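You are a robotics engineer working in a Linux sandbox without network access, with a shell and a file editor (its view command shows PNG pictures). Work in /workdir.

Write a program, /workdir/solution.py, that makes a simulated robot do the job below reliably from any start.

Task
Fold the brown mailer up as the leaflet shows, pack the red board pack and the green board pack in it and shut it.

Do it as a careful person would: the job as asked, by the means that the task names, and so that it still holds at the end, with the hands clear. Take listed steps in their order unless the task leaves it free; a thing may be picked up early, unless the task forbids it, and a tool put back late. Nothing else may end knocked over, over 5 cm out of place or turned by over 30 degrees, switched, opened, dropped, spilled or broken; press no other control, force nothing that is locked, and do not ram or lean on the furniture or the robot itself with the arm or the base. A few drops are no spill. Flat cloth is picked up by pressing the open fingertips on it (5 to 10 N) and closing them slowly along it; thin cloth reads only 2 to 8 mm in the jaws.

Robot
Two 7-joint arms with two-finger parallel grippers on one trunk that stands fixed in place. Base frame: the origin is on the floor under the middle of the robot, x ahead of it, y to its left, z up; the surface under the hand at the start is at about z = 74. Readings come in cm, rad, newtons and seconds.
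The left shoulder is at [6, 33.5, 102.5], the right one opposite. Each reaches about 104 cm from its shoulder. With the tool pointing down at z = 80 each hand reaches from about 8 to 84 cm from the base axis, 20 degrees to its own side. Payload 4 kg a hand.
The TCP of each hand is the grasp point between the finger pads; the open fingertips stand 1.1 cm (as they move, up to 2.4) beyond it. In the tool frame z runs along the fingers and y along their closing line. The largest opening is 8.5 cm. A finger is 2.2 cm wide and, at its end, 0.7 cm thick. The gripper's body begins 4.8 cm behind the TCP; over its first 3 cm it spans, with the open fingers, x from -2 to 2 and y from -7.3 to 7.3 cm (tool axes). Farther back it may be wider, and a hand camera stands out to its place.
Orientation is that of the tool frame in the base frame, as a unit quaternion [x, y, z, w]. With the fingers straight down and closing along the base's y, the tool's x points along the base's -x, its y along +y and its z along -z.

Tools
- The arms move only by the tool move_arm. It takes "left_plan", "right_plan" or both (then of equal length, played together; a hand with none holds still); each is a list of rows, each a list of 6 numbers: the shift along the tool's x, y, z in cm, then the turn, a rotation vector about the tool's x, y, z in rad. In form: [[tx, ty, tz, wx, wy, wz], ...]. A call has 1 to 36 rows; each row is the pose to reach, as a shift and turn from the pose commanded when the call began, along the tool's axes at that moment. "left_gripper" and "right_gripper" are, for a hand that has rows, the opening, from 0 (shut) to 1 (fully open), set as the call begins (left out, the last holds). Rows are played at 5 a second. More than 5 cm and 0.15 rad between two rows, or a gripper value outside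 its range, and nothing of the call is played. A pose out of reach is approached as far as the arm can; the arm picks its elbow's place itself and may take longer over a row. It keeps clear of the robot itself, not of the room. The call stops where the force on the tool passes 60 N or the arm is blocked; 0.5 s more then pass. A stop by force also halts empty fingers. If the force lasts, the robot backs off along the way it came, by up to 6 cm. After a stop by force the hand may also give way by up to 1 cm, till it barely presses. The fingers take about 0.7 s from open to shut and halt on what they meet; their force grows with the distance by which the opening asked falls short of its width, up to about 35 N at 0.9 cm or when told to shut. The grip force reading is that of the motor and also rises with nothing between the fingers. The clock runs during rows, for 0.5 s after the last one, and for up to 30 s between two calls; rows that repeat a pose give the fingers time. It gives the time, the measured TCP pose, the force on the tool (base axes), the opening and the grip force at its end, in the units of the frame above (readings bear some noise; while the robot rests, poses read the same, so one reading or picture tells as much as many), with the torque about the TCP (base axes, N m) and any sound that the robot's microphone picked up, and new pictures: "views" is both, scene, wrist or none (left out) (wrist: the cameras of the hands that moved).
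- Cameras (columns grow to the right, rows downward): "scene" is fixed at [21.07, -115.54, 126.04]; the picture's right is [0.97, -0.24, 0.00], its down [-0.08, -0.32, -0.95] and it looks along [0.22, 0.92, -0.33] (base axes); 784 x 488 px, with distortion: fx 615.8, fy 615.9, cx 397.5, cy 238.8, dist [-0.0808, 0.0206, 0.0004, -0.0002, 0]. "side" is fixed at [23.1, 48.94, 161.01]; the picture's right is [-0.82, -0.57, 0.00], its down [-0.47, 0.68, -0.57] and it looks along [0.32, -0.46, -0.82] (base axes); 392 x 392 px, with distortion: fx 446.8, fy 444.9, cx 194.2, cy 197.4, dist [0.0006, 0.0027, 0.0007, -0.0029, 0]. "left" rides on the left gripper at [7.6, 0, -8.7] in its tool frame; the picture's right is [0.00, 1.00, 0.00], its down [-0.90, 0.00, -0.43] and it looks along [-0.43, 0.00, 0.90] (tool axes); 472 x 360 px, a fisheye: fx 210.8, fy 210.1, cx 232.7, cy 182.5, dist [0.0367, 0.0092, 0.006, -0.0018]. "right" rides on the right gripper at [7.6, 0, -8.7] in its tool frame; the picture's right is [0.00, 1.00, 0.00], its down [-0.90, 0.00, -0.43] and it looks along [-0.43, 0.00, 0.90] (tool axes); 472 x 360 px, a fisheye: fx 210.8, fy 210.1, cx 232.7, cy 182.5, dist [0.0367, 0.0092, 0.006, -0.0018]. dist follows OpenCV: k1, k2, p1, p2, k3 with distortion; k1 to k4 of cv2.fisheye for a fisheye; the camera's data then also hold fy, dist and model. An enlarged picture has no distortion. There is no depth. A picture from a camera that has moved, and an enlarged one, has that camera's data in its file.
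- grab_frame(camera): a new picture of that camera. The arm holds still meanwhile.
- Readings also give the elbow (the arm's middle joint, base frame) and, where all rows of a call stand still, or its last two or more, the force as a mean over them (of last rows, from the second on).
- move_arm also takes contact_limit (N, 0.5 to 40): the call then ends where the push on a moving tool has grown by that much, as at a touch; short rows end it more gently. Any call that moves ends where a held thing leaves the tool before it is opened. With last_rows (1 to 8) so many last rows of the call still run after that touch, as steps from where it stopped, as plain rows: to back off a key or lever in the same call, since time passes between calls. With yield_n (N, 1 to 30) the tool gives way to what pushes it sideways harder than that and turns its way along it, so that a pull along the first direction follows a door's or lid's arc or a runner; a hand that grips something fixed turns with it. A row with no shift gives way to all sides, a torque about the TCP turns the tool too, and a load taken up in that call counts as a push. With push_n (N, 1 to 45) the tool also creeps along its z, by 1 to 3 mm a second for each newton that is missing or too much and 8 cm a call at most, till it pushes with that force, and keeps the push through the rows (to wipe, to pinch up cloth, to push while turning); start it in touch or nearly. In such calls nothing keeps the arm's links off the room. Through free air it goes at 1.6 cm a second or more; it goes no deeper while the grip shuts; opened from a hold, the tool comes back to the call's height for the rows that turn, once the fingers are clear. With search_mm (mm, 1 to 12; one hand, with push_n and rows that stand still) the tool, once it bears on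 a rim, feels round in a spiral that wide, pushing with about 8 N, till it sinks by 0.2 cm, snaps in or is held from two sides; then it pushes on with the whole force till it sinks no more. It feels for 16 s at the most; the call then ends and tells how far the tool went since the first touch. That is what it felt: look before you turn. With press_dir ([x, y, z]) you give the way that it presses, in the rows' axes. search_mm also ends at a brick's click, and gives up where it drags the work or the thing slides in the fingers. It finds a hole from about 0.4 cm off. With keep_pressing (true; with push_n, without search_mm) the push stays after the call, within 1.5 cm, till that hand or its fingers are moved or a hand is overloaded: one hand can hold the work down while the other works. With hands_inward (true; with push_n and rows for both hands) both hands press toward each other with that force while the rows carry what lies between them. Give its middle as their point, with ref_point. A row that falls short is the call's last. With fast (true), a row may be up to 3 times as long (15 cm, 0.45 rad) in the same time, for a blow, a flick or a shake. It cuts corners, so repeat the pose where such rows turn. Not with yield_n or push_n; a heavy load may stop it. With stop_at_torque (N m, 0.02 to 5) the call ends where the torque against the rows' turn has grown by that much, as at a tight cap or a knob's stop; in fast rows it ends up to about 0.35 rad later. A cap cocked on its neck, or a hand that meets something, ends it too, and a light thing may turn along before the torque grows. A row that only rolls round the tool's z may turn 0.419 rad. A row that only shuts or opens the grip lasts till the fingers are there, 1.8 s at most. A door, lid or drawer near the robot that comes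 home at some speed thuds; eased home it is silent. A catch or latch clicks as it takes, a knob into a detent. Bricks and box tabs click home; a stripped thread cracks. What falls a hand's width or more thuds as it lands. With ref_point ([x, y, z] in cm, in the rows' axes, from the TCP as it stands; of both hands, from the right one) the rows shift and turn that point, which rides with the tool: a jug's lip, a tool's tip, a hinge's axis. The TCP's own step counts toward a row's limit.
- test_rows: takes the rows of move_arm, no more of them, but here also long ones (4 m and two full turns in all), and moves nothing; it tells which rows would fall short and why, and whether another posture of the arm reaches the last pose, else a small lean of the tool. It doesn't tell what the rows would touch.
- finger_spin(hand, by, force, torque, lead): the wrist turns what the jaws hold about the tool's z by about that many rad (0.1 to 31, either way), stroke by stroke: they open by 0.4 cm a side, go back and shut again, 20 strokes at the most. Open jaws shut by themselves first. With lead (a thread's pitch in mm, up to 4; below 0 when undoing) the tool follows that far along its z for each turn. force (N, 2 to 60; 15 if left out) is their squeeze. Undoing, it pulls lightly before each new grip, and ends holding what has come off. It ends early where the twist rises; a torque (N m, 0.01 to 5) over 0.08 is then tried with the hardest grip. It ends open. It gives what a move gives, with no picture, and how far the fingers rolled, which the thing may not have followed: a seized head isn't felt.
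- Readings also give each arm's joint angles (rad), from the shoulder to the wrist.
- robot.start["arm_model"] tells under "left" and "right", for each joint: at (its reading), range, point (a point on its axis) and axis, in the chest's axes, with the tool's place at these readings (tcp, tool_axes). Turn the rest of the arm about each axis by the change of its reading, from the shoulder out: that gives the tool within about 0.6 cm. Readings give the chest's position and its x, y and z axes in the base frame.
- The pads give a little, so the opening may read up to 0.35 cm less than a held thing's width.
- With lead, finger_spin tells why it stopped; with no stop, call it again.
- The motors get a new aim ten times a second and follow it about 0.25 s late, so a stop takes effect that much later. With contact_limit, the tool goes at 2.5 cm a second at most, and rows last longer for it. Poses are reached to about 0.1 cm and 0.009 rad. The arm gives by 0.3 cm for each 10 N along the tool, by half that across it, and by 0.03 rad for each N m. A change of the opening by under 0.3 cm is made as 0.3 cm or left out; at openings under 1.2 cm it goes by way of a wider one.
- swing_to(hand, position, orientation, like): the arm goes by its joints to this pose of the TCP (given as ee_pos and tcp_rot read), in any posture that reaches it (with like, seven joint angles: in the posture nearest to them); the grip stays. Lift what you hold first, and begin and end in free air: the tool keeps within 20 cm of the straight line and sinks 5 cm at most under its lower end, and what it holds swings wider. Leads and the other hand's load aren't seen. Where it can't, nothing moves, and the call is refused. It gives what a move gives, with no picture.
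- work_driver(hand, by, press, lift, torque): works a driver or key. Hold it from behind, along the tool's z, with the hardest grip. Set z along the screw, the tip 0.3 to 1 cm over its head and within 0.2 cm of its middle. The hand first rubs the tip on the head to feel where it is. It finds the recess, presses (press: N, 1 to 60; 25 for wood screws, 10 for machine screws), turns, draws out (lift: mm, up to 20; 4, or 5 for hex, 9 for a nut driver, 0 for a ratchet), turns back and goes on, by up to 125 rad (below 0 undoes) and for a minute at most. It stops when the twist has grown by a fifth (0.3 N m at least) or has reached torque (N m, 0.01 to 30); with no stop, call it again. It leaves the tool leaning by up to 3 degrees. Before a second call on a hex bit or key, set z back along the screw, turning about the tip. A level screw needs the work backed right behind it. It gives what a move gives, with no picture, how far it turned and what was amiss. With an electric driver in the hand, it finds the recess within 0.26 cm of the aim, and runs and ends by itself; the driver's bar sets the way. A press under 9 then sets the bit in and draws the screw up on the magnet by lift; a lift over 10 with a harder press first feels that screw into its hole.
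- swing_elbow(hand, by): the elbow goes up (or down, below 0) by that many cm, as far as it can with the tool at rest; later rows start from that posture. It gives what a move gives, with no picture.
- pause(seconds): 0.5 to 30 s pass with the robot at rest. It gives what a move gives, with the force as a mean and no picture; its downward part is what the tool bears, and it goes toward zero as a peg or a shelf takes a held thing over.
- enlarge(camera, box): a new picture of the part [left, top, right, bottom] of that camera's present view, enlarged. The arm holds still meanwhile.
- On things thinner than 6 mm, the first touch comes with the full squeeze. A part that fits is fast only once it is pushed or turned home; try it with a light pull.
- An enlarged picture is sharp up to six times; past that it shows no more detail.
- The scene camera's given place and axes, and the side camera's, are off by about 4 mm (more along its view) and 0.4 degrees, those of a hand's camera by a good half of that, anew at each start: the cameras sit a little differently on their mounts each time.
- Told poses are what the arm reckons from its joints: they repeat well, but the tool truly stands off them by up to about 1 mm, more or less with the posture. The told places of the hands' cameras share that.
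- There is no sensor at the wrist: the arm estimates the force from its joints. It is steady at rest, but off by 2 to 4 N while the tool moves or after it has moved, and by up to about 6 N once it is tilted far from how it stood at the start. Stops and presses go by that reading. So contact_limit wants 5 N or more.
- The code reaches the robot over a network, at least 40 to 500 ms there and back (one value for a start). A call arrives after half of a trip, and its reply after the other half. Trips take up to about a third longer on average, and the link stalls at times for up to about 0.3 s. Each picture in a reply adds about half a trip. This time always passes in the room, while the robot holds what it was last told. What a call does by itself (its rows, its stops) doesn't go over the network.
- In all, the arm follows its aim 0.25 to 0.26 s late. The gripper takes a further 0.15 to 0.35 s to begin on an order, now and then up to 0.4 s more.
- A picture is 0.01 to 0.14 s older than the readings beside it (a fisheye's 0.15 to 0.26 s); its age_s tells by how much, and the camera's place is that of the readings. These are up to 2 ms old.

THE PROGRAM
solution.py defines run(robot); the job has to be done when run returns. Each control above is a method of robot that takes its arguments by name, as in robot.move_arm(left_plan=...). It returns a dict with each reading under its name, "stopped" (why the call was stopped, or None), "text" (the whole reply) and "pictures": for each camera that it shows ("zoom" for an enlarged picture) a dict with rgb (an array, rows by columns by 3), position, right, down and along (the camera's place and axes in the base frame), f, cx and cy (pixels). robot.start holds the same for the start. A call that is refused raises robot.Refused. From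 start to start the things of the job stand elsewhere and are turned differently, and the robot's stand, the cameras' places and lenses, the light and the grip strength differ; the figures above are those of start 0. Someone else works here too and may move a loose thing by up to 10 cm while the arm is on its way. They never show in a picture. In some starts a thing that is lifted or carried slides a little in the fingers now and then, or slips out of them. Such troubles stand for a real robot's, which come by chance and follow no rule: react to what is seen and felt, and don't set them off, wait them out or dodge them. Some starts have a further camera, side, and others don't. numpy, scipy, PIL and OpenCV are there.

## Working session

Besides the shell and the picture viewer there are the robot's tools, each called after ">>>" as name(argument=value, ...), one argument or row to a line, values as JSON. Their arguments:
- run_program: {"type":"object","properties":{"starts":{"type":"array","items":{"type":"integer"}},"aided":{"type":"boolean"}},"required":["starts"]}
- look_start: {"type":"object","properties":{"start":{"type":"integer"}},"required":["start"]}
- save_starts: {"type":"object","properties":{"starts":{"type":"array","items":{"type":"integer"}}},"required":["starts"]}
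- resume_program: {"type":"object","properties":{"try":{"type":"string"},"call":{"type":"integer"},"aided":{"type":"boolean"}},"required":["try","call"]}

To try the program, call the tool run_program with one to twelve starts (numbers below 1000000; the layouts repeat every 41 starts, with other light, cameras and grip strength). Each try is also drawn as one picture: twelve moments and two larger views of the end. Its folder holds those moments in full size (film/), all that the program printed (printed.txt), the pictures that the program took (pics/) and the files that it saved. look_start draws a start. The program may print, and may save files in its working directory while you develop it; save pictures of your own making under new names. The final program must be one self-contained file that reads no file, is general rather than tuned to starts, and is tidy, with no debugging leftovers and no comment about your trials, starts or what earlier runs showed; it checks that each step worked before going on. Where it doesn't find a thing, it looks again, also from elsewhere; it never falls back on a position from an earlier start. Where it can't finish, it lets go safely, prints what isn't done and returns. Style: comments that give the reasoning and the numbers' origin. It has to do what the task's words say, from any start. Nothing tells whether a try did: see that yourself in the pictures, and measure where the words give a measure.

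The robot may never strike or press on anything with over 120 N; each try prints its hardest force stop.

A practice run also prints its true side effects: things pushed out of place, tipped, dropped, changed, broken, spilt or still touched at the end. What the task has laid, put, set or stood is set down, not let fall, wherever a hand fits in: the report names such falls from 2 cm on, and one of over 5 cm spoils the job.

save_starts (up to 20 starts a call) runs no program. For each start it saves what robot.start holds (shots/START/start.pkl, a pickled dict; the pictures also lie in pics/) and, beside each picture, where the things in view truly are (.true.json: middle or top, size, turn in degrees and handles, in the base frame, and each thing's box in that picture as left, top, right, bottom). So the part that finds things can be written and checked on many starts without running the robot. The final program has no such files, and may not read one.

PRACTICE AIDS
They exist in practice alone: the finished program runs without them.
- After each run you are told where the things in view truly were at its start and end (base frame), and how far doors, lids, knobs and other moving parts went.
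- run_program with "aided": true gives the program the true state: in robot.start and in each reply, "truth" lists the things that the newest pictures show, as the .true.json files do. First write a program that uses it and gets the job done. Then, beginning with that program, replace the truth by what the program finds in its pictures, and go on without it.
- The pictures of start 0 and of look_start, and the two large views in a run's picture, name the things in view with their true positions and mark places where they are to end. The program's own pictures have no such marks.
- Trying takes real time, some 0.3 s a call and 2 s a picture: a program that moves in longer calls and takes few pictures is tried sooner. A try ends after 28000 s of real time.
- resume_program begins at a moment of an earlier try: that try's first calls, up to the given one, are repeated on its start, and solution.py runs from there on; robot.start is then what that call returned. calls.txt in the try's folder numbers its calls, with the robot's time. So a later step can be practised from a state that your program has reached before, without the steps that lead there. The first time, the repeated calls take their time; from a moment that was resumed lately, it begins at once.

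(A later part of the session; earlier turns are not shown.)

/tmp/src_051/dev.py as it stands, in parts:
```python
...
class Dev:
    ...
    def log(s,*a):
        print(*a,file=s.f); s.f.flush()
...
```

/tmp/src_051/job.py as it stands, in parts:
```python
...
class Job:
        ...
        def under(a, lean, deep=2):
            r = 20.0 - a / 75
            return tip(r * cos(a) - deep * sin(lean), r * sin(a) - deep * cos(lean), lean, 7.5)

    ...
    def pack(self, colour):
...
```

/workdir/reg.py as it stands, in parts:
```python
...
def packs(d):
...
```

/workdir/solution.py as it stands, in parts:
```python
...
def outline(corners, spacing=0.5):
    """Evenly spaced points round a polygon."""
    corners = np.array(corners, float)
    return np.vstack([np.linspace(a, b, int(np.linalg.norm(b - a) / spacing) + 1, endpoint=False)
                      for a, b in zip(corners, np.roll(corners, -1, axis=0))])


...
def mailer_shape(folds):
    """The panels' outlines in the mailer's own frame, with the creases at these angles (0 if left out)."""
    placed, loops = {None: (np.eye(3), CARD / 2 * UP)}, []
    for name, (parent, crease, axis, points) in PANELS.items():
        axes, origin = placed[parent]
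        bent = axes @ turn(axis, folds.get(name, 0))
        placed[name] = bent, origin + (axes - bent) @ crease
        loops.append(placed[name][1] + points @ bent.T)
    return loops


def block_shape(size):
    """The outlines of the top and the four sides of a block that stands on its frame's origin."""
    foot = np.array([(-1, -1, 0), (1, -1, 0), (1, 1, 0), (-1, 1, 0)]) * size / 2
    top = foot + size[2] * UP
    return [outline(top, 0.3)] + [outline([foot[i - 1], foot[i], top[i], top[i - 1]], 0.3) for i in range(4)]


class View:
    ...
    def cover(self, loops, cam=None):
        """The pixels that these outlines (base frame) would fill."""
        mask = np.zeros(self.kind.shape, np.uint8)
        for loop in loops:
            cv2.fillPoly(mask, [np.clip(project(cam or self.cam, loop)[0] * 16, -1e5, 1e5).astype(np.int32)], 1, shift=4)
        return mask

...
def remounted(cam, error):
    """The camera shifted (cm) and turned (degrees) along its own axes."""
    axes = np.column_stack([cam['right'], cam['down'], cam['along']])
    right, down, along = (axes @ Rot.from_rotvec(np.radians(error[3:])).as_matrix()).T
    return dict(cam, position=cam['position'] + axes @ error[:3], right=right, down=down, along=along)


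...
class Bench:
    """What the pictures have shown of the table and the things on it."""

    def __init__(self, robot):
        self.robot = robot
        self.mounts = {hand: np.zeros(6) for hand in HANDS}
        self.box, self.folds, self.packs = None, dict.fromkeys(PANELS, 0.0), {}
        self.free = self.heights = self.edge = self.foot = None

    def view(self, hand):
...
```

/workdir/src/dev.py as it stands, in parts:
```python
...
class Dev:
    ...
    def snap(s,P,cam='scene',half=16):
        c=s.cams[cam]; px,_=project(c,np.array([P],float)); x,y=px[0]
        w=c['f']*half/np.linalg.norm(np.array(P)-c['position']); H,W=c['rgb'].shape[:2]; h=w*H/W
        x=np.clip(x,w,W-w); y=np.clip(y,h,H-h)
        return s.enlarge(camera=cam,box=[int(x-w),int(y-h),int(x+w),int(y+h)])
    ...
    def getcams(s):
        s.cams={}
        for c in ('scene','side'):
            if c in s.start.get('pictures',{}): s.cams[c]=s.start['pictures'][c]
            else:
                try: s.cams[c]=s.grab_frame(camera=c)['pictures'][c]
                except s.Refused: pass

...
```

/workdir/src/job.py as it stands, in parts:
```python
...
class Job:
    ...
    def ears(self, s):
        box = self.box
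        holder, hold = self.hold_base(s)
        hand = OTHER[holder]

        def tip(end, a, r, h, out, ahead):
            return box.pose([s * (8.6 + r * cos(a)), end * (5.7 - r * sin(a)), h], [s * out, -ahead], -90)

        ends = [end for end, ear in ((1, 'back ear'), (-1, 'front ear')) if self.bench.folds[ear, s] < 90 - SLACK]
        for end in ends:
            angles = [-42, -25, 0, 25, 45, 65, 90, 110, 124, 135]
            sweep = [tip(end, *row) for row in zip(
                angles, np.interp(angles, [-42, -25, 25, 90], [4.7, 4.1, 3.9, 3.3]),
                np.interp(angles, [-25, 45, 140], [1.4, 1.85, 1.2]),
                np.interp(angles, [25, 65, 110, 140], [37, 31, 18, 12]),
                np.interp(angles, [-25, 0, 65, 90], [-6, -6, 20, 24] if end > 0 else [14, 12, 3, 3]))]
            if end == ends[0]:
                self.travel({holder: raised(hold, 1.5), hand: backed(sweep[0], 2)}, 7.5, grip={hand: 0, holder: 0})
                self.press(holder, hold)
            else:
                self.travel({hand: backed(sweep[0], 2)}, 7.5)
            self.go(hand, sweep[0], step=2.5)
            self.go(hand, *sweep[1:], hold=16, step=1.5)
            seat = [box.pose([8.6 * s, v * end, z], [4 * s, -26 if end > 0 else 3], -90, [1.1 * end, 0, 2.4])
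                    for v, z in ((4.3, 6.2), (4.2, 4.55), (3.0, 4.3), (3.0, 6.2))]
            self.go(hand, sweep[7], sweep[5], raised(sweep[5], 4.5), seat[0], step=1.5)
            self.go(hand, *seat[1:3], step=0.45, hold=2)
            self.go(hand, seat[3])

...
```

View /workdir/start0/pics/000_side.png

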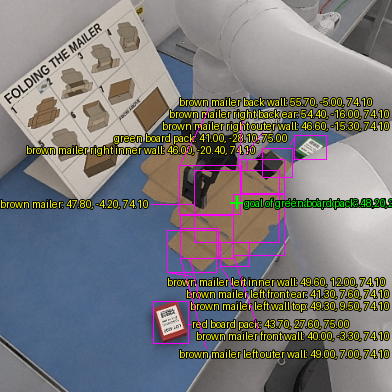

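```bash
mkdir -p /workdir/new && cd /workdir/new && cat > base.py <<'EOF'
"""Folds the brown mailer as its leaflet shows, packs the two board packs in it and shuts it.

The flat blank is first turned to where both hands can work on it, with its lid toward the robot. Then
come the leaflet's steps: front and back wall, the four ears, the right and the left double wall, the
lid's wings and its tuck flap. The packs go in, and the lid is shut. After every step the hand cameras
measure the mailer's place and its creases anew, and a step that has not taken is done again.

Units are cm, degrees and newtons. The mailer's own frame stands on the table under the middle of its
base, with u toward its right side and v toward the lid; s = 1 names that side and s = -1 the other.
With the lid toward the robot, the mailer's right side lies under the robot's left hand.
"""
import itertools
import re
from collections import Counter, namedtuple
from functools import partial

import cv2
import numpy as np
from scipy import ndimage
from scipy.spatial.distance import cdist
from scipy.spatial.transform import Rotation as Rot

HANDS = ('left', 'right')
OTHER = {'left': 'right', 'right': 'left'}
SIDE = {'left': 1, 'right': -1}
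HAND_AT = {1: 'left', -1: 'right'}
# Each arm reaches inward by about 30 degrees, so the middle of its last joint's range lies at this spin.
MID_SPIN = {'left': -30, 'right': 30}
FULL_OPEN = 8.5
TIP = 2.4  # the shut fingertips stand this far beyond the TCP
HALF_FINGER = 1.1  # half a finger's width
MAX_ROWS = 36
TABLE = 74.0
UP = np.array([0.0, 0.0, 1.0])


class Trouble(Exception):
    """A step cannot go on as planned."""


# ------------------------------------------------------------------------------------------------ geometry

def unit(v):
    v = np.asarray(v, float)
    return v / np.linalg.norm(v)


def sin(deg):
    return np.sin(np.radians(deg))


def cos(deg):
    return np.cos(np.radians(deg))


def wrap(deg, middle=0.0):
    return (deg - middle + 180) % 360 - 180 + middle


def bearing(v):
    return np.degrees(np.arctan2(v[1], v[0]))


def heading(deg):
    return np.array([cos(deg), sin(deg)])


def turn(axis, deg):
    return Rot.from_rotvec(unit(axis) * np.radians(deg)).as_matrix()


def attitude(lean, spin):
    """Tool axes. From fingers-down with the camera toward the bearing `spin`, the hand's body is leant
    along the level vector `lean`, whose length is the angle."""
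    tilt = Rot.from_rotvec(np.radians([-lean[1], lean[0], 0])).as_matrix()
    return tilt @ turn(UP, spin) @ np.diag([1.0, -1.0, -1.0])


def lean_and_spin(axes, hand):
    """The inverse of attitude, with the spin counted within the range of that hand's last joint."""
    back = -axes[:, 2]
    lean = heading(bearing(back)) * np.degrees(np.arccos(np.clip(back[2], -1, 1)))
    camera = Rot.from_rotvec(np.radians([lean[1], -lean[0], 0])).apply(axes[:, 0])
    return np.append(lean, wrap(bearing(camera), MID_SPIN[hand]))


def between(hand, start, end, t):
    """The pose (TCP, tool axes) at the share t of the way. The hand spins the way round that its last
    joint allows, which need not be the shorter one."""
    a = (1 - t) * lean_and_spin(start[1], hand) + t * lean_and_spin(end[1], hand)
    return (1 - t) * start[0] + t * end[0], attitude(a[:2], a[2])


def raised(pose, by):
    return pose[0] + by * UP, pose[1]


def at_least(pose, height):
    """The pose, raised if its TCP is less than this high over the table."""
    return raised(pose, max(0, TABLE + height - pose[0][2]))


def backed(pose, by):
    """The pose drawn back along the fingers."""
    return pose[0] - by * pose[1][:, 2], pose[1]


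def tip_length(opening):
    """How far the fingertips stand beyond the TCP: they swing on links, from 1.1 cm open to 2.4 cm shut."""
    return np.sqrt(5.75**2 - (opening / 2 - 0.55)**2) - 3.3


def fingertip(opening, which, x=0):
    """The inner edge of the tip of the finger on the tool's +y or -y side, in tool axes."""
    return [x, opening / 2 * which, tip_length(opening)]


class Frame:
    """A level frame: its origin and the bearing of its first axis."""

    def __init__(self, origin, yaw):
        self.origin, self.yaw, self.axes = np.array(origin, float), yaw, turn(UP, yaw)

    def at(self, local):
        return self.origin + np.asarray(local, float) @ self.axes.T

    def local(self, point):
        return (np.asarray(point, float) - self.origin) @ self.axes

    def sub(self, origin, yaw):
        return Frame(self.at(origin), self.yaw + yaw)

    def pose(self, place, lean, spin, point=(0, 0, TIP), slant=0):
        """The tool pose that puts `point` (tool axes; the shut fingertips if left out) at `place`.
        `slant` turns the hand on about its closing line, which leaves the pads facing as they do."""
        axes = self.axes @ attitude(lean, spin) @ turn([0, 1, 0], slant)
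        return self.at(place) - axes @ np.asarray(point, float), axes


TABLETOP = Frame([0, 0, TABLE], 0)


# ------------------------------------------------------------------------------------------------ the arms

UPPER_ARM, FOREARM, WRIST = 42.1, 31.4, 31  # from the arm's model; the last is from the wrist to the TCP
SPAN = (24.5, 71.5)  # shoulder to wrist, a little inside what the elbow's range allows
# Balls (x, y, z, radius) round the fingers, the gripper's body, the wrist and the camera, in tool axes.
HAND_BALLS = np.array([[0, 0.4, 1, 1.2], [0, -0.4, 1, 1.2], [0, 3, -5, 3], [0, -3, -5, 3],
                       [0, 0, -10, 4.8], [0, 0, -16, 4.8], [0, 0, -23, 5], [0, 0, -31, 6.5],
                       [7.6, 0, -8.7, 2.6], [6, 0, -17, 4.5], [-4.8, 0, -10, 2.8]])


def shoulder(hand):
    return np.array([6, 33.5 * SIDE[hand], 102.5])


def ease(hand, pose):
    """How far the pose lies within the arm's range, in cm; 10 degrees of the last joint count as one."""
    arm = backed(pose, WRIST)[0] - shoulder(hand)
    spin = lean_and_spin(pose[1], hand)[2]
    twist = max(abs(spin - bearing(arm)), abs(spin - MID_SPIN[hand]))
    return min(SPAN[1] - np.linalg.norm(arm), np.linalg.norm(arm) - SPAN[0], (170 - twist) / 10)


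def arm_shape(hand, pose, opening=0):
    """Balls round the hand and the forearm, with the elbow up. The first four are the fingers'."""
    balls = HAND_BALLS.copy()
    balls[:4, 1] += opening * np.array([0.5, -0.5, 0.15, -0.15])
    wrist = backed(pose, WRIST)[0]
    span = np.linalg.norm(wrist - shoulder(hand))
    along = (wrist - shoulder(hand)) / span
    a = min((UPPER_ARM**2 - FOREARM**2 + span**2) / (2 * span), UPPER_ARM)
    elbow = shoulder(hand) + a * along + np.sqrt(UPPER_ARM**2 - a * a) * unit(UP - along * along[2])
    forearm = [np.append(wrist + t * (elbow - wrist), 5.5 + t) for t in (0.25, 0.5, 0.75, 1)]
    return np.vstack([np.column_stack([pose[0] + balls[:, :3] @ pose[1].T, balls[:, 3]]), forearm])


def swept(hand, *poses):
    """Balls round all that the arm passes on its way through the poses."""
    return np.vstack([arm_shape(hand, between(hand, a, b, t)) for a, b in zip(poses, poses[1:])
                      for t in np.linspace(0, 1, int(np.linalg.norm(b[0] - a[0]) / 4) + 4)])


def clearance(a, b):
    """The gap between two sets of balls."""
    return (cdist(a[:, :3], b[:, :3]) - a[:, 3:] - b[:, 3]).min()


def room(balls, tops):
    """How far the balls stay from things that reach from the table up to these points."""
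    level = cdist(balls[:, :2], tops[:, :2])
    return (np.hypot(level, np.maximum(balls[:, 2:3] - tops[:, 2], 0)) - balls[:, 3:]).min()


class Arms:
    """Moves the hands through poses given in the base frame, and keeps what was last commanded and read."""

    def __init__(self, robot):
        self.robot = robot
        self.last = robot.start
        self.pose, self.grip = {}, {}
        self.holder = None  # the hand that steadies the mailer
        self.clicks = 0
        self.sync()

    def measured(self, hand):
        return (np.array(self.last[hand + '_ee_pos'], float),
                Rot.from_quat(self.last[hand + '_tcp_rot']).as_matrix())

    def force(self, hand):
        return np.array(self.last[hand + '_wrist_force'], float)

    def opening(self, hand):
        return self.last[hand + '_opening']

    def joints(self, hand):
        return np.degrees(self.last[hand + '_joint angles'])

    def sync(self, hands=HANDS):
        """Takes the measured poses for the commanded ones, which holds in free air and after a stop."""
        for hand in hands:
            self.pose[hand] = self.measured(hand)

    def pause(self, seconds):
        self.robot.pause(seconds=seconds)

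    def pose_at(self, hand, joints):
        """The tool's pose at these joint angles, by the robot's model of its arm."""
        model = self.robot.start['arm_model'][hand]
        p, axes = np.array(model['tcp']), np.array(model['tool_axes']).T
        chain = list(zip(model['point'], model['axis'], joints - np.degrees(model['at'])))
        for point, axis, change in reversed(chain):
            p, axes = point + turn(axis, change) @ (p - point), turn(axis, change) @ axes
        chest = np.array(self.robot.start['chest axes']).T
        return self.robot.start['chest position'] + chest @ p, chest @ axes

    def swing(self, hand, joints):
        """Takes the arm to these joint angles. Returns whether the robot found a way there."""
        p, axes = self.pose_at(hand, joints)
        try:
            self.last = self.robot.swing_to(hand=hand, position=p.tolist(), like=np.radians(joints).tolist(),
                                            orientation=Rot.from_matrix(axes).as_quat().tolist())
        except self.robot.Refused:
            return False
        self.sync([hand])
        return True

    def rows(self, paths, step, swing):
        """The hands' paths cut into equally many rows, of at most `step` cm and `swing` rad each."""
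        rows = {h: [] for h in paths}
        now = {h: self.pose[h] for h in paths}
        for i in range(max(map(len, paths.values()))):
            goal = {h: path[min(i, len(path) - 1)] for h, path in paths.items()}
            n = 1
            for h in paths:
                # Lean and spin together do not turn the tool at an even rate, so the fastest stretch counts.
                axes = [[between(h, now[h], goal[h], t + d)[1] for d in (0, 0.05)] for t in (0, 0.5, 0.95)]
                rate = max(Rot.from_matrix(a.T @ b).magnitude() / 0.05 for a, b in axes)
                n = max(n, int(np.ceil(max(np.linalg.norm(goal[h][0] - now[h][0]) / step, rate / swing))))
            for h in paths:
                rows[h] += [between(h, now[h], goal[h], k / n) for k in range(1, n + 1)]
            now = goal
        return rows

    def plan(self, hand, rows):
        """The poses as move_arm takes them: shifts and turns from the pose now commanded."""
        p0, r0 = self.pose[hand]
        return [np.append(r0.T @ (p - p0), Rot.from_matrix(r0.T @ r).as_rotvec()).tolist() for p, r in rows]

    def reached(self, paths):
        """How many of the poses, one after the other, the robot says that it can reach."""
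        long_rows = partial(self.rows, step=100, swing=1.2)
        plans = {h + '_plan': self.plan(h, rows[:MAX_ROWS]) for h, rows in long_rows(paths).items()}
        short = re.findall(r'short: row (\d+)', self.robot.test_rows(**plans)['text'])
        good = min([MAX_ROWS] + [int(row) - 1 for row in short])
        parts = ({h: path[:k + 1] for h, path in paths.items()} for k in range(max(map(len, paths.values()))))
        return sum(max(map(len, long_rows(part).values())) <= good for part in parts)

    def move(self, paths, step=4.5, swing=0.14, grip=None, hold=0, carrying=False, **options):
        """Takes the hands through their lists of poses, in step, and holds the last for `hold` more rows.
        `grip` gives openings in cm. Returns why the move ended early, or None."""
        rows = {h: r + r[-1:] * hold for h, r in self.rows(paths, step, swing).items()}
        total, i = len(next(iter(rows.values()))), 0
        while i < total:
            # A call's turns count from its beginning; it ends well before they would wrap round at pi.
            plans = {h: self.plan(h, rows[h][i:i + MAX_ROWS]) for h in rows}
            n = min([MAX_ROWS, total - i] + [k for plan in plans.values() for k, row in enumerate(plan)
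                                             if np.linalg.norm(row[3:]) > 2.0])
            args = {h + '_plan': plan[:n] for h, plan in plans.items()}
            if grip:
                self.grip.update(grip)
                args.update({h + '_gripper': float(np.clip(g / FULL_OPEN, 0, 1)) for h, g in grip.items()})
            self.last = self.robot.move_arm(**args, **options)
            self.clicks += self.last['text'].count('click')
            why = self.last['stopped']
            if why and 'left the tool' in why and not carrying:
                # Card that is only guided is meant to slide out of the fingers. The stop has eased the
                # other hand's push as well, so both hands take up their poses again from that row on.
                for h in HANDS:
                    rows.setdefault(h, [self.pose[h]] * total)
                self.sync()
                i = min(i + int(re.search(r'row (\d+)', why).group(1)) - 1, total - 1)
                grip = dict(self.grip)
            elif why or 'as far as the arm can' in self.last['text']:
                self.sync(HANDS if why else rows)
                return why or 'a pose is out of reach'
            else:
                grip = None
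                i += n
                self.pose.update({h: rows[h][i - 1] for h in rows})
        return None
EOF
cat > see.py <<'EOF'


# ------------------------------------------------------------------------------------- the things' shapes

CARD = 0.16  # the card's thickness
PACKS = ('red', 'green')
PACK = np.array([5.0, 6.8, 2.1])  # a board pack's width, length and height


def outline(corners, spacing=0.5):
    """Evenly spaced points round a polygon."""
    corners = np.array(corners, float)
    return np.vstack([np.linspace(a, b, int(np.linalg.norm(b - a) / spacing) + 1, endpoint=False)
                      for a, b in zip(corners, np.roll(corners, -1, axis=0))])


def cut_panels():
    """The mailer's die cut, measured on the flat blank in (u, v). For each panel: the panel that it hangs
    on, a point of its crease, the crease's axis and the panel's outline."""
    panels = {}

    def add(name, parent, crease, corners):
        crease = np.array([*crease, 0])
        panels[name] = parent, crease, unit(np.cross(crease, UP)), outline([(u, v, 0) for u, v in corners])

    for name, parent, v, half in (
            ('base', None, 1, [(8.84, -5.6), (8.84, 5.65)]),
            ('front', 'base', -5.6, [(8.6, -5.6), (8.6, -10.23), (1.05, -10.23), (0.7, -9.35)]),
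            ('back', 'base', 5.65, [(8.6, 5.65), (8.6, 10.3)]),
            ('lid', 'back', 10.3, [(8, 10.3), (8, 21.32)]),
            ('tuck', 'lid', 21.32, [(7.6, 21.32), (7.6, 23.45), (7.33, 24.45), (6.6, 25.18), (5.6, 25.45)])):
        add(name, parent, (0, v), half + [(-a, b) for a, b in half[::-1]])
    ear = [(8.6, 5.85), (13.4, 5.9), (13.75, 6.3), (13.75, 8.55), (11.2, 9.95), (8.6, 10.1)]
    wing = [(8, 10.6), (9.4, 11.2), (10.7, 12.3), (11.6, 13.8), (11.9, 15.2), (11.9, 19.45), (8, 20.85)]
    for s in (1, -1):
        for name, parent, u, corners in (
                ('back ear', 'back', 8.6, ear),
                ('front ear', 'front', 8.6, [(a, -b) for a, b in ear]),
                ('outer', 'base', 8.84, [(8.84, -5.65), (13.53, -5.65), (13.53, 5.65), (8.84, 5.65)]),
                ('top', ('outer', s), 13.53, [(13.53, -5.65), (14.01, -5.35), (14.01, 5.35), (13.53, 5.65)]),
                ('inner', ('top', s), 14.01, [(14.01, -5.35), (18.6, -5.05), (18.6, 5.05), (14.01, 5.35)]),
                ('wing', 'lid', 8, wing)):
            add((name, s), parent, (u * s, 0), [(a * s, b) for a, b in corners])
    return panels


PANELS = cut_panels()
EARS = list(itertools.product(('back ear', 'front ear'), (1, -1)))


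def mailer_shape(folds):
    """The panels' outlines in the mailer's own frame, with the creases at these angles (0 if left out)."""
    hung, loops = {None: (np.eye(3), CARD / 2 * UP)}, []
    for name, (parent, crease, axis, points) in PANELS.items():
        axes, origin = hung[parent]
        bent = axes @ turn(axis, folds.get(name, 0))
        hung[name] = bent, origin + (axes - bent) @ crease
        loops.append(hung[name][1] + points @ bent.T)
    return loops


def block_shape(size):
    """The outlines of the top and the four sides of a block that stands on its frame's origin."""
    foot = np.array([(-1, -1, 0), (1, -1, 0), (1, 1, 0), (-1, 1, 0)]) * size / 2
    top = foot + size[2] * UP
    return [outline(top, 0.3)] + [outline([foot[i - 1], foot[i], top[i], top[i - 1]], 0.3) for i in range(4)]


def on_table(p):
    """The frame at x, y and yaw, the first three of p."""
    return Frame([p[0], p[1], TABLE], p[2])


def placed(loops, p):
    frame = on_table(p)
    return [frame.at(loop) for loop in loops]


# -------------------------------------------------------------------------------------------------- seeing

# Hues as log(R/G) and log(B/G), less those of the blue mat in the same picture, so that a camera's
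# brightness and colour cast cancel. Where two are given, the hue ranges between them with the light.
HUES = {'mat': [(0, 0)], 'grey': [(0.27, -0.29)], 'card': [(0.44, -0.54), (0.62, -0.75)],
        'red': [(1.15, -0.2), (0.65, -0.23)], 'green': [(-0.22, -0.48), (0, -0.4)]}
GREY, DARK = 1, -1
# The map of the table covers all that the hands can reach.
CELL = 0.5
GRID = np.dstack(np.meshgrid(np.arange(10, 115, CELL), np.arange(-70, 70, CELL), indexing='ij'))


def layer(height):
    """The cells of the map as points at this height over the table."""
    return np.dstack([GRID, np.full(GRID.shape[:2], TABLE + height)])


def footprint(loops):
    """The cells of the map under these outlines."""
    mask = np.zeros(GRID.shape[:2], np.uint8)
    for loop in loops:
        cv2.fillPoly(mask, [np.round((loop[:, :2] - GRID[0, 0]) / CELL).astype(np.int32)[:, ::-1]], 1)
    return mask


def project(cam, points):
    """The pixels of base-frame points, by OpenCV's lens models, and which of them lie in the picture."""
    d = np.asarray(points, float) - np.asarray(cam['position'])
    x, y, z = (d @ np.asarray(cam[axis]) for axis in ('right', 'down', 'along'))
    k = cam.get('dist')
    if cam.get('model') == 'fisheye' and k is not None:
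        r = np.hypot(x, y) + 1e-9
        t = np.arctan2(r, z)
        s = t * (1 + k[0] * t**2 + k[1] * t**4 + k[2] * t**6 + k[3] * t**8) / r
        a, b, ok = x * s, y * s, t < 1.05
    else:
        a, b, ok = x / np.maximum(z, 1), y / np.maximum(z, 1), z > 1
        if k is not None and len(k) == 5:
            r2 = a * a + b * b
            ok = ok & (r2 < 1.0)
            g = 1 + k[0] * r2 + k[1] * r2**2 + k[4] * r2**3
            a, b = (a * g + 2 * k[2] * a * b + k[3] * (r2 + 2 * a * a),
                    b * g + k[2] * (r2 + 2 * b * b) + 2 * k[3] * a * b)
    px = np.stack([cam['cx'] + cam['f'] * a, cam['cy'] + cam.get('fy', cam['f']) * b], -1) - 0.5
    h, w = cam['rgb'].shape[:2]
    return px, ok & (px[..., 0] > 0) & (px[..., 0] < w - 1) & (px[..., 1] > 0) & (px[..., 1] < h - 1)


def remounted(cam, error):
    """The camera shifted (cm) and turned (degrees) along its own axes."""
    axes = np.column_stack([cam['right'], cam['down'], cam['along']])
    right, down, along = (axes @ Rot.from_rotvec(np.radians(error[3:])).as_matrix()).T
    return dict(cam, position=cam['position'] + axes @ error[:3], right=right, down=down, along=along)


class View:
    """A hand camera's picture, with each pixel sorted by its hue."""

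    def __init__(self, hand, cam):
        self.hand, self.cam = hand, cam
        self.rgb = cv2.GaussianBlur(cam['rgb'].astype(np.float32), (0, 0), 0.7) + 4
        hue = np.log(self.rgb[..., [0, 2]] / self.rgb[..., 1:2])
        light = self.rgb.max(axis=2)
        # The mat is the bluest thing in any view of the table.
        blue = np.where(light > 60, hue[..., 1] - hue[..., 0], -9)
        mat = np.median(np.dstack([hue, light])[blue > np.percentile(blue, 97) - 0.22], axis=0)
        off = np.stack([np.linalg.norm(hue[:, :, None] - mat[:2] - shades, axis=3).min(axis=2)
                        for shades in HUES.values()])
        # The black grippers are a fifth as bright as the mat; white that is blown out has lost its hue.
        self.kind = np.where(light > 0.22 * mat[2], off.argmin(axis=0), DARK)
        self.kind[(self.kind == GREY) & (light < 0.6 * mat[2])] = DARK
        self.kind[self.rgb.min(axis=2) > 205] = GREY
        self.signs = {}

    def sign(self, colour):
        """+1 where that colour is, below 0 where the background is, and 0 where a hand or a pack may
        hide it."""
        if colour not in self.signs:
            values = np.array([-1, -0.5, -1, 0, 0, 0], np.float32)
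            values[list(HUES).index(colour)] = 1
            sign = values[self.kind]
            if colour in PACKS:
                # A white label leaves only a rim of a pack's colour, so the rim's hull is filled in.
                rim = (sign > 0) & (cv2.blur((sign > 0).astype(np.float32), (5, 5)) > 0.18)
                count, group = cv2.connectedComponents(cv2.dilate(rim.astype(np.uint8), np.ones((15, 15))))
                for k in range(1, count):
                    cv2.fillConvexPoly(sign, cv2.convexHull(np.argwhere((rim & (group == k)).T)), 1)
            self.signs[colour] = sign
        return self.signs[colour]

    def at(self, colour, points):
        """The sign at these base-frame points; 0 outside the picture."""
        px, ok = project(self.cam, points)
        px = np.where(ok[..., None], px, 0).round().astype(int)
        return np.where(ok, self.sign(colour)[px[..., 1], px[..., 0]], 0)

    def cover(self, loops, cam=None):
        """The pixels that these outlines (base frame) would fill."""
        mask = np.zeros(self.kind.shape, np.uint8)
        for loop in loops:
            sixteenths = np.clip(project(cam or self.cam, loop)[0] * 16, -1e5, 1e5)
            cv2.fillPoly(mask, [sixteenths.astype(np.int32)], 1, shift=4)
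        return mask

    def edges(self, colour, loops, cam, reach):
        """Looks for the edge of that colour within `reach` pixels of the outlines' silhouette. Returns which
        points lie on the silhouette, their outward normals, how far off the edge is, and whether one is."""
        px, ok = project(cam, np.vstack(loops))
        parts = np.split(px, np.cumsum([len(loop) for loop in loops])[:-1])
        along = np.vstack([np.roll(p, -1, axis=0) - np.roll(p, 1, axis=0) for p in parts])
        normal = along[:, ::-1] * [1, -1] / (np.linalg.norm(along, axis=1, keepdims=True) + 1e-9)

        def sample(image, steps):
            at = (px[:, None] + normal[:, None] * np.array(steps)[:, None]).astype(np.float32)
            return cv2.remap(image, at[..., 0], at[..., 1], cv2.INTER_LINEAR)

        filled = sample(self.cover(loops, cam), [-4, -1.7, 1.7, 4]).astype(int)
        way = filled[:, :2].sum(axis=1) - filled[:, 2:].sum(axis=1)
        unhidden = sample(abs(self.sign(colour)), [-3, 3]).min(axis=1) > 0.25
        which = np.flatnonzero(ok & unhidden & (abs(way) == 2))
        if not len(which):
            return which, normal[which], np.zeros(0), np.zeros(0, bool)
        px, normal = px[which], normal[which] * np.sign(way[which])[:, None]
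        steps = np.arange(-reach - 3, reach + 4)
        sign, rgb = sample(self.sign(colour), steps), sample(self.rgb, steps)
        # Three pixels inside less three outside: 6 for a clean edge on the mat, 4.5 against grey.
        contrast = sign[:, :-6] + sign[:, 1:-5] + sign[:, 2:-4] - sign[:, 4:-2] - sign[:, 5:-1] - sign[:, 6:]
        best = (contrast - 0.08 * abs(steps[3:-3])).argmax(axis=1)
        # The mix of the colours on its two sides places the edge to a fraction of a pixel.
        row = np.arange(len(px))
        near = rgb[row[:, None], best[:, None] + np.arange(7)]
        span = near[:, :1] - near[:, 6:]
        share = np.clip(((near - near[:, 6:]) * span).sum(axis=2) / ((span**2).sum(axis=2) + 1), 0, 1)
        return which, normal, steps[best] + share.sum(axis=1) - 0.5, contrast[row, best] > 3.6


def search(views, colour, loops, yaws, within):
    """The x, y and yaw on the table at which that colour covers these outlines best in all the views.
    The shape is cut into layers of 2 cm, and each is slid over the views as they map onto its height."""
    inner = np.vstack([loop.mean(axis=0) + t * (loop - loop.mean(axis=0)) for loop in loops
                       for t in np.linspace(0.05, 0.98, 16)])
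    level = 2 * np.round(inner[:, 2] / 2)
    maps = {}
    for z in np.unique(level):
        signs = np.array([view.at(colour, layer(z)) for view in views])
        bare = np.any([view.at('mat', layer(z)) > 0 for view in views], axis=0)
        mean = signs.sum(axis=0) / np.maximum((signs != 0).sum(axis=0), 1.5)
        # Card may hide the thing from some views, but where even one sees the mat, nothing is.
        maps[z] = (mean + 0.4 * (signs > 0).any(axis=0) - bare).astype(np.float32)
    half = int(np.linalg.norm(inner[:, :2], axis=1).max() / CELL) + 2
    best = -np.inf, None
    for yaw in yaws:
        cells = np.round(inner[:, :2] @ turn(UP, yaw)[:2, :2].T / CELL).astype(int) + half
        score, count = 0, 0
        for z in maps:
            stencil = np.zeros((2 * half + 1,) * 2, np.float32)
            stencil[tuple(cells[level == z].T)] = 1
            score, count = score + cv2.filter2D(maps[z], -1, stencil), count + stencil.sum()
        score = np.where(within, cv2.GaussianBlur(score / count, (0, 0), 1), -9)
        if score.max() > best[0]:
            best = score.max(), np.array([*GRID.reshape(-1, 2)[score.argmax()], yaw])
    return best[1]


def fit(views, colour, outlines, start, leeway, camera=lambda p, view: view.cam, reaches=(10, 8, 6, 4, 3, 3)):
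    """Adjusts the numbers p, which lie about `leeway` from `start`, till outlines(p) lie on the edges in the
    views: least squares that discount stray edges, sought ever nearer. Returns p and the fit's quality,
    the share of the silhouette that has an edge within two pixels."""
    start, leeway = np.array(start, float), np.array(leeway, float)
    # Blur swells or shrinks a whole silhouette by some 0.3 pixels, which is one more unknown.
    p, swell = start.copy(), 0.0
    for reach in reaches:
        loops = outlines(p)
        nudged = [p] + list(p + 0.01 * np.diag(leeway))
        points = [np.vstack(outlines(q)) for q in nudged]
        slopes, misses, seen = [], [], []
        for view in views:
            which, normal, miss, found = view.edges(colour, loops, camera(p, view), reach)
            out = np.array([(project(camera(q, view), moved[which])[0] * normal).sum(axis=1)
                            for q, moved in zip(nudged, points)])
            slopes.append(np.column_stack([(out[1:] - out[0]).T / 0.01, np.full(len(which), 0.3)]))
            misses.append(miss - swell)
            seen.append(found)
        slopes, misses, seen = np.vstack(slopes), np.hstack(misses), np.hstack(seen)
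        step = np.zeros(len(p) + 1)
        strayed = np.append((p - start) / leeway, swell / 0.3)
        for _ in range(4):
            weight = 0.3 * seen / (1 + ((misses - slopes @ step) / (0.05 * reach**2 + 0.2))**2)
            step = np.linalg.solve((slopes.T * weight) @ slopes + np.eye(len(step)),
                                   slopes.T @ (weight * misses) - strayed)
        p, swell = p + step[:-1] * leeway, swell + 0.3 * step[-1]
    return p, (seen & (abs(misses - slopes @ step) < 2)).sum() / max(len(seen), 30)


def match_mailer(views, start, folds):
    """From this guess on, the mailer's place and crease angles that suit the views, led by their quality."""
    p = fit(views, 'card', partial(placed, mailer_shape(folds)), start, [2, 2, 6], reaches=(16, 12, 8, 5))[0]
    folds = dict(folds)
    creases = [name for name in PANELS if name != 'base' and name not in EARS]

    def overlap(change):
        name, angle = change
        loops = placed(mailer_shape({**folds, name: angle}), p)
        pixels = sum((view.cover(loops) * view.sign('card')).sum() for view in views)
        return pixels - 1.5 * abs(angle - folds[name])

    def outlines(q):
        return placed(mailer_shape({**folds, **dict(zip(creases, q[3:]))}), q)

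    # A panel far from its guess is beyond the reach of the edges, so each crease is first tried at all angles.
    for _ in range(5):
        name, angle = max(itertools.product(creases, range(0, 101, 15)), key=overlap)
        if overlap((name, angle)) < overlap((name, folds[name])) + 20:
            break
        folds[name] = angle
    leeway = [1, 1, 3] + [1 if abs(folds[name]) < 5 else 4 for name in creases]
    p, quality = fit(views, 'card', outlines, [*p, *map(folds.get, creases)], leeway, reaches=(8, 6, 4, 3, 3))
    folds.update(zip(creases, p[3:]))
    for ear in EARS:
        if folds[PANELS[ear][0]] > 60 and folds['outer', ear[1]] < 60:
            across = next(view for view in views if SIDE[view.hand] != ear[1])
            folds[ear] = ear_angle(across, p, folds, ear)
    return quality, on_table(p), folds


def ear_angle(view, p, folds, ear):
    """An ear stands in front of other card, so it shows only by its shade: upright card gets less than
    two thirds of the light of card that lies flat."""
    def cover(names, angle):
        loops = dict(zip(PANELS, placed(mailer_shape({**folds, ear: angle}), p)))
        return (view.cover([loops[name] for name in names]) > 0) & (view.sign('card') > 0)

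    light = view.rgb[..., 0] / np.percentile(view.rgb[cover(PANELS, 0), 0], 90)
    shade = np.clip(0.68 - light, -0.15, 0.15) * ~cover(('front', 'back', 'lid', ('wing', ear[1])), 0)
    return max(range(-12, 101, 4), key=lambda angle: shade[cover([ear], angle)].sum())


# ----------------------------------------------------------------------------------- the table as it stands

PIVOT = np.array([0, 5.5, 0])  # the middle of the flat blank, about which it is turned


class Bench:
    """What the pictures have shown of the table and the things on it."""

    def __init__(self, robot):
        self.robot = robot
        self.mounts = {hand: np.zeros(6) for hand in HANDS}
        self.box, self.folds, self.packs = None, dict.fromkeys(PANELS, 0.0), {}
        self.doubted = None  # the mailer's place when a single picture last spoke against it
        self.free = self.heights = None  # maps of the mat, and of how high things stand round it
        self.edge = self.foot = None  # the x of the table's near edge and of the leaflet's foot

    def view(self, hand):
        return View(hand, remounted(self.robot.grab_frame(camera=hand)['pictures'][hand], self.mounts[hand]))

    def find_blank(self, views):
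        """Finds the flat blank. Seen from several sides, its known outline also tells how the cameras sit
        on their mounts, which is some 0.25 cm and 0.25 degrees off what they report."""
        def camera(p, view):
            return remounted(view.cam, p[3:].reshape(2, 6)[HANDS.index(view.hand)])

        flat = mailer_shape({})
        rough = search(views, 'card', flat, range(0, 360, 4), True)
        p, quality = fit(views, 'card', partial(placed, flat), [*rough] + [0] * 12, [2, 2, 10] + [0.25] * 12,
                         camera)
        if quality < 0.75:
            return False
        self.box = on_table(p)
        self.mounts = {hand: self.mounts[hand] + error for hand, error in zip(HANDS, p[3:].reshape(2, 6))}
        return True

    def map_table(self, views):
        """The free table is the stretch of mat on which the blank lies, with the packs' holes filled in."""
        blank = footprint([self.box.at(loop) for loop in mailer_shape({})])
        bare = np.any([view.at('mat', layer(0)) > 0 for view in views], axis=0)
        mat = cv2.morphologyEx(bare.astype(np.uint8), cv2.MORPH_OPEN, np.ones((5, 5)))
        parts = cv2.connectedComponents(cv2.morphologyEx(mat | blank, cv2.MORPH_CLOSE, np.ones((5, 5))))[1]
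        table = (parts == np.median(parts[blank > 0])).astype(np.uint8)
        self.free = cv2.morphologyEx(table, cv2.MORPH_CLOSE, np.ones((21, 21)), borderValue=0) > 0
        x = GRID[:, :1, 0]
        self.edge = np.percentile(np.where(table & mat, x, 99).min(axis=0)[table.any(axis=0)], 40)
        far = np.where(~self.free & (x > self.edge + 15), x, 999).min(axis=0)
        spanned = ndimage.binary_erosion(far > self.edge + 25, iterations=4)
        self.foot = np.percentile(far[spanned], 5)
        # The leaflet leans back from its foot, rising 1.4 cm per cm to 27 cm. Whatever lies beside the mat
        # is given 10 cm.
        off = ndimage.distance_transform_edt(~self.free) * CELL
        beside = np.clip(1.4 * (off - 2), 0, 10) * (x > self.edge)
        self.heights = np.where(spanned, np.clip(1.4 * (x - far), 0, 27), beside)

    def find_box(self, views, hoped):
        """Measures the mailer, starting both from the folds hoped for and from the folds as they were.
        If neither fits near its last place, the whole table is searched."""
        guesses = [{**self.folds, **hoped}, self.folds] if hoped else [self.folds]
        found = [match_mailer(views, [*self.box.origin[:2], self.box.yaw], folds) for folds in guesses]
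        if max(match[0] for match in found) < 0.75:
            for folds in guesses:
                rough = search(views, 'card', mailer_shape(folds), range(0, 360, 5), self.free)
                found.append(match_mailer(views, rough, folds))
        # An inner wall adds nothing to the silhouette, so a near tie goes to the first guess.
        quality, box, folds = max(found, key=lambda match: match[0] + 0.03 * (match is found[0]))
        if quality > 0.65:
            self.box = box
            self.folds.update(folds)
        return quality > 0.65

    def box_has_moved(self, hand):
        """A quick check by one picture. It is left out where a full look has just overruled it."""
        doubted, self.doubted = self.doubted, None
        if doubted and np.linalg.norm(doubted.origin - self.box.origin) < 1:
            return False
        was = [*self.box.origin[:2], self.box.yaw]
        p, quality = fit([self.view(hand)], 'card', partial(placed, mailer_shape(self.folds)), was, [1, 1, 3],
                         reaches=(12, 8, 5, 4))
        # One degree moves the flaps' ends by about 0.25 cm.
        if quality < 0.35 or np.linalg.norm((p - was) * [1, 1, 0.25]) > 1.6:
            self.doubted = self.box
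        return self.doubted is not None

    def find_pack(self, views, colour, unless_within=0.0):
        """Finds a pack that lies flat, and notes its place unless that is so near the one already known."""
        block = block_shape(PACK)
        rough = search(views, colour, block, range(0, 180, 15), ndimage.binary_dilation(self.free, iterations=6))
        p, quality = max((fit(views, colour, partial(placed, block), rough + [0, 0, off], [2, 2, 15])
                          for off in (0, 45, 90, 135)), key=lambda found: found[1])
        # One corner would fit in several ways, so some view has to show the whole top.
        top = on_table(p).at(block_shape(PACK * [0.8, 0.8, 1])[0])
        if quality <= 0.55 or max((view.at(colour, top) != 0).mean() for view in views) <= 0.8:
            return False
        was = self.packs.get(colour, TABLETOP)
        if np.linalg.norm(p[:2] - was.origin[:2]) >= unless_within:
            self.packs[colour] = on_table([*p[:2], wrap(2 * p[2], 2 * was.yaw) / 2])
        return True

    def obstacles(self, taken=None):
        """The tops of what stands round the mat, of the raised card and of the packs not to be taken."""
        tops = [layer(self.heights)[::3, ::3].reshape(-1, 3), self.box.at(np.vstack(mailer_shape(self.folds)))]
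        tops += [pack.at(block_shape(PACK)[0]) for colour, pack in self.packs.items() if colour != taken]
        tops = np.vstack(tops)
        return tops[tops[:, 2] > TABLE + 0.8]

    def front_is_up(self):
        return self.folds['front'] > 60

    def flap_is_up(self, s):
        """Whether the end of that side's flap is off the table by enough (1.2 cm) to get a finger under."""
        return self.folds['top', s] + self.folds['inner', s] > 16

    def workplace(self):
        """The least and the most that the base's middle may lie ahead. The arms reach all the folds between
        46 and 55 cm. The base has to lie 3 cm in from the table's edge, the lid's end (v = 25.45) has to
        overhang it so that a finger gets under, and the hand at the front flap must clear the leaflet."""
        near = max(46, self.edge + 8.6)
        return near, max(near + 1.6, min(55.3, self.edge + 23.7, self.foot - 17))

    def at_workplace(self):
        """Folding nudges the mailer a little, so once it has begun, somewhat more is allowed."""
        x, y, _ = self.box.origin
        near, far = self.workplace()
        slack = self.front_is_up()
        return (near - 0.3 * slack < x < far + 0.5 * slack and abs(y) < 2.5 + slack
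                and abs(wrap(self.box.yaw - 90)) < 4 + 3 * slack)

    def way_to_workplace(self):
        """The mailer's frames as it is drawn clear of the leaflet, slid to the middle and turned. While a
        side flap points at the robot, it keeps so far in that the flap's creases stay on the table."""
        box = self.box
        swing = wrap(90 - box.yaw)
        yaws = box.yaw + np.linspace(0, swing, int(abs(swing) / 7) + 2)
        near, far = self.workplace()
        ahead = np.clip(50, near + 0.9, far - 0.9) - PIVOT[1]
        spots = [[max(ahead, self.edge + 4 + 11 * abs(cos(yaw))), 0, TABLE] for yaw in yaws]
        first = box.at(PIVOT)
        drawn = [min(first[0], spots[0][0]), first[1], TABLE]
        slide = [*np.linspace(first, drawn, 4, endpoint=False), *np.linspace(drawn, spots[0], 6, endpoint=False)]
        stops = [(spot, box.yaw) for spot in slide] + list(zip(spots, yaws))
        return [Frame(spot, yaw).sub(-PIVOT, 0) for spot, yaw in stops]

    def work_area(self):
        """The distance of each cell from where the mailer will pass, and from the lanes beside it in which
        the hands will work low on its flaps."""
        def lane(length):
            return [(0, -4, 0), (length, -4, 0), (length, 3, 0), (0, 3, 0)]

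        frames = [self.box] if self.at_workplace() else self.way_to_workplace()
        moving = mailer_shape(self.folds) + ([] if self.front_is_up() else [lane(22), lane(-22)])
        loops = [frame.at(loop) for frame in frames for loop in moving]
        loops += [frames[-1].at(lane(27 * s)) for s in (1, -1) if self.folds['outer', s] < 80]
        return ndimage.distance_transform_edt(1 - footprint(loops)) * CELL

    def inside(self, colour):
        """Whether the pack's middle lies within the walls."""
        return self.front_is_up() and (abs(self.box.local(self.packs[colour].origin)[:2]) < [8.8, 5.6]).all()

    def packed(self, colour):
        """Whether the pack lies in the box, leaves the other one its half, and keeps 0.6 cm or more from
        where the wings (u = 8) and the tuck flap (v = -5.3) come down."""
        top = self.box.local(self.packs[colour].at(block_shape(PACK)[0]))
        aside = abs(top[:, 0].mean()) > 2.3 or all(map(self.inside, PACKS))
        return aside and (abs(top[:, :2] - [0, 0.4]) < [7.4, 5.1]).all()
EOF
awk 'length>110{print FILENAME": "FNR": "length}' base.py see.py
```

```text
see.py: 288: 111
see.py: 402: 113
see.py: 416: 111
see.py: 454: 113
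```

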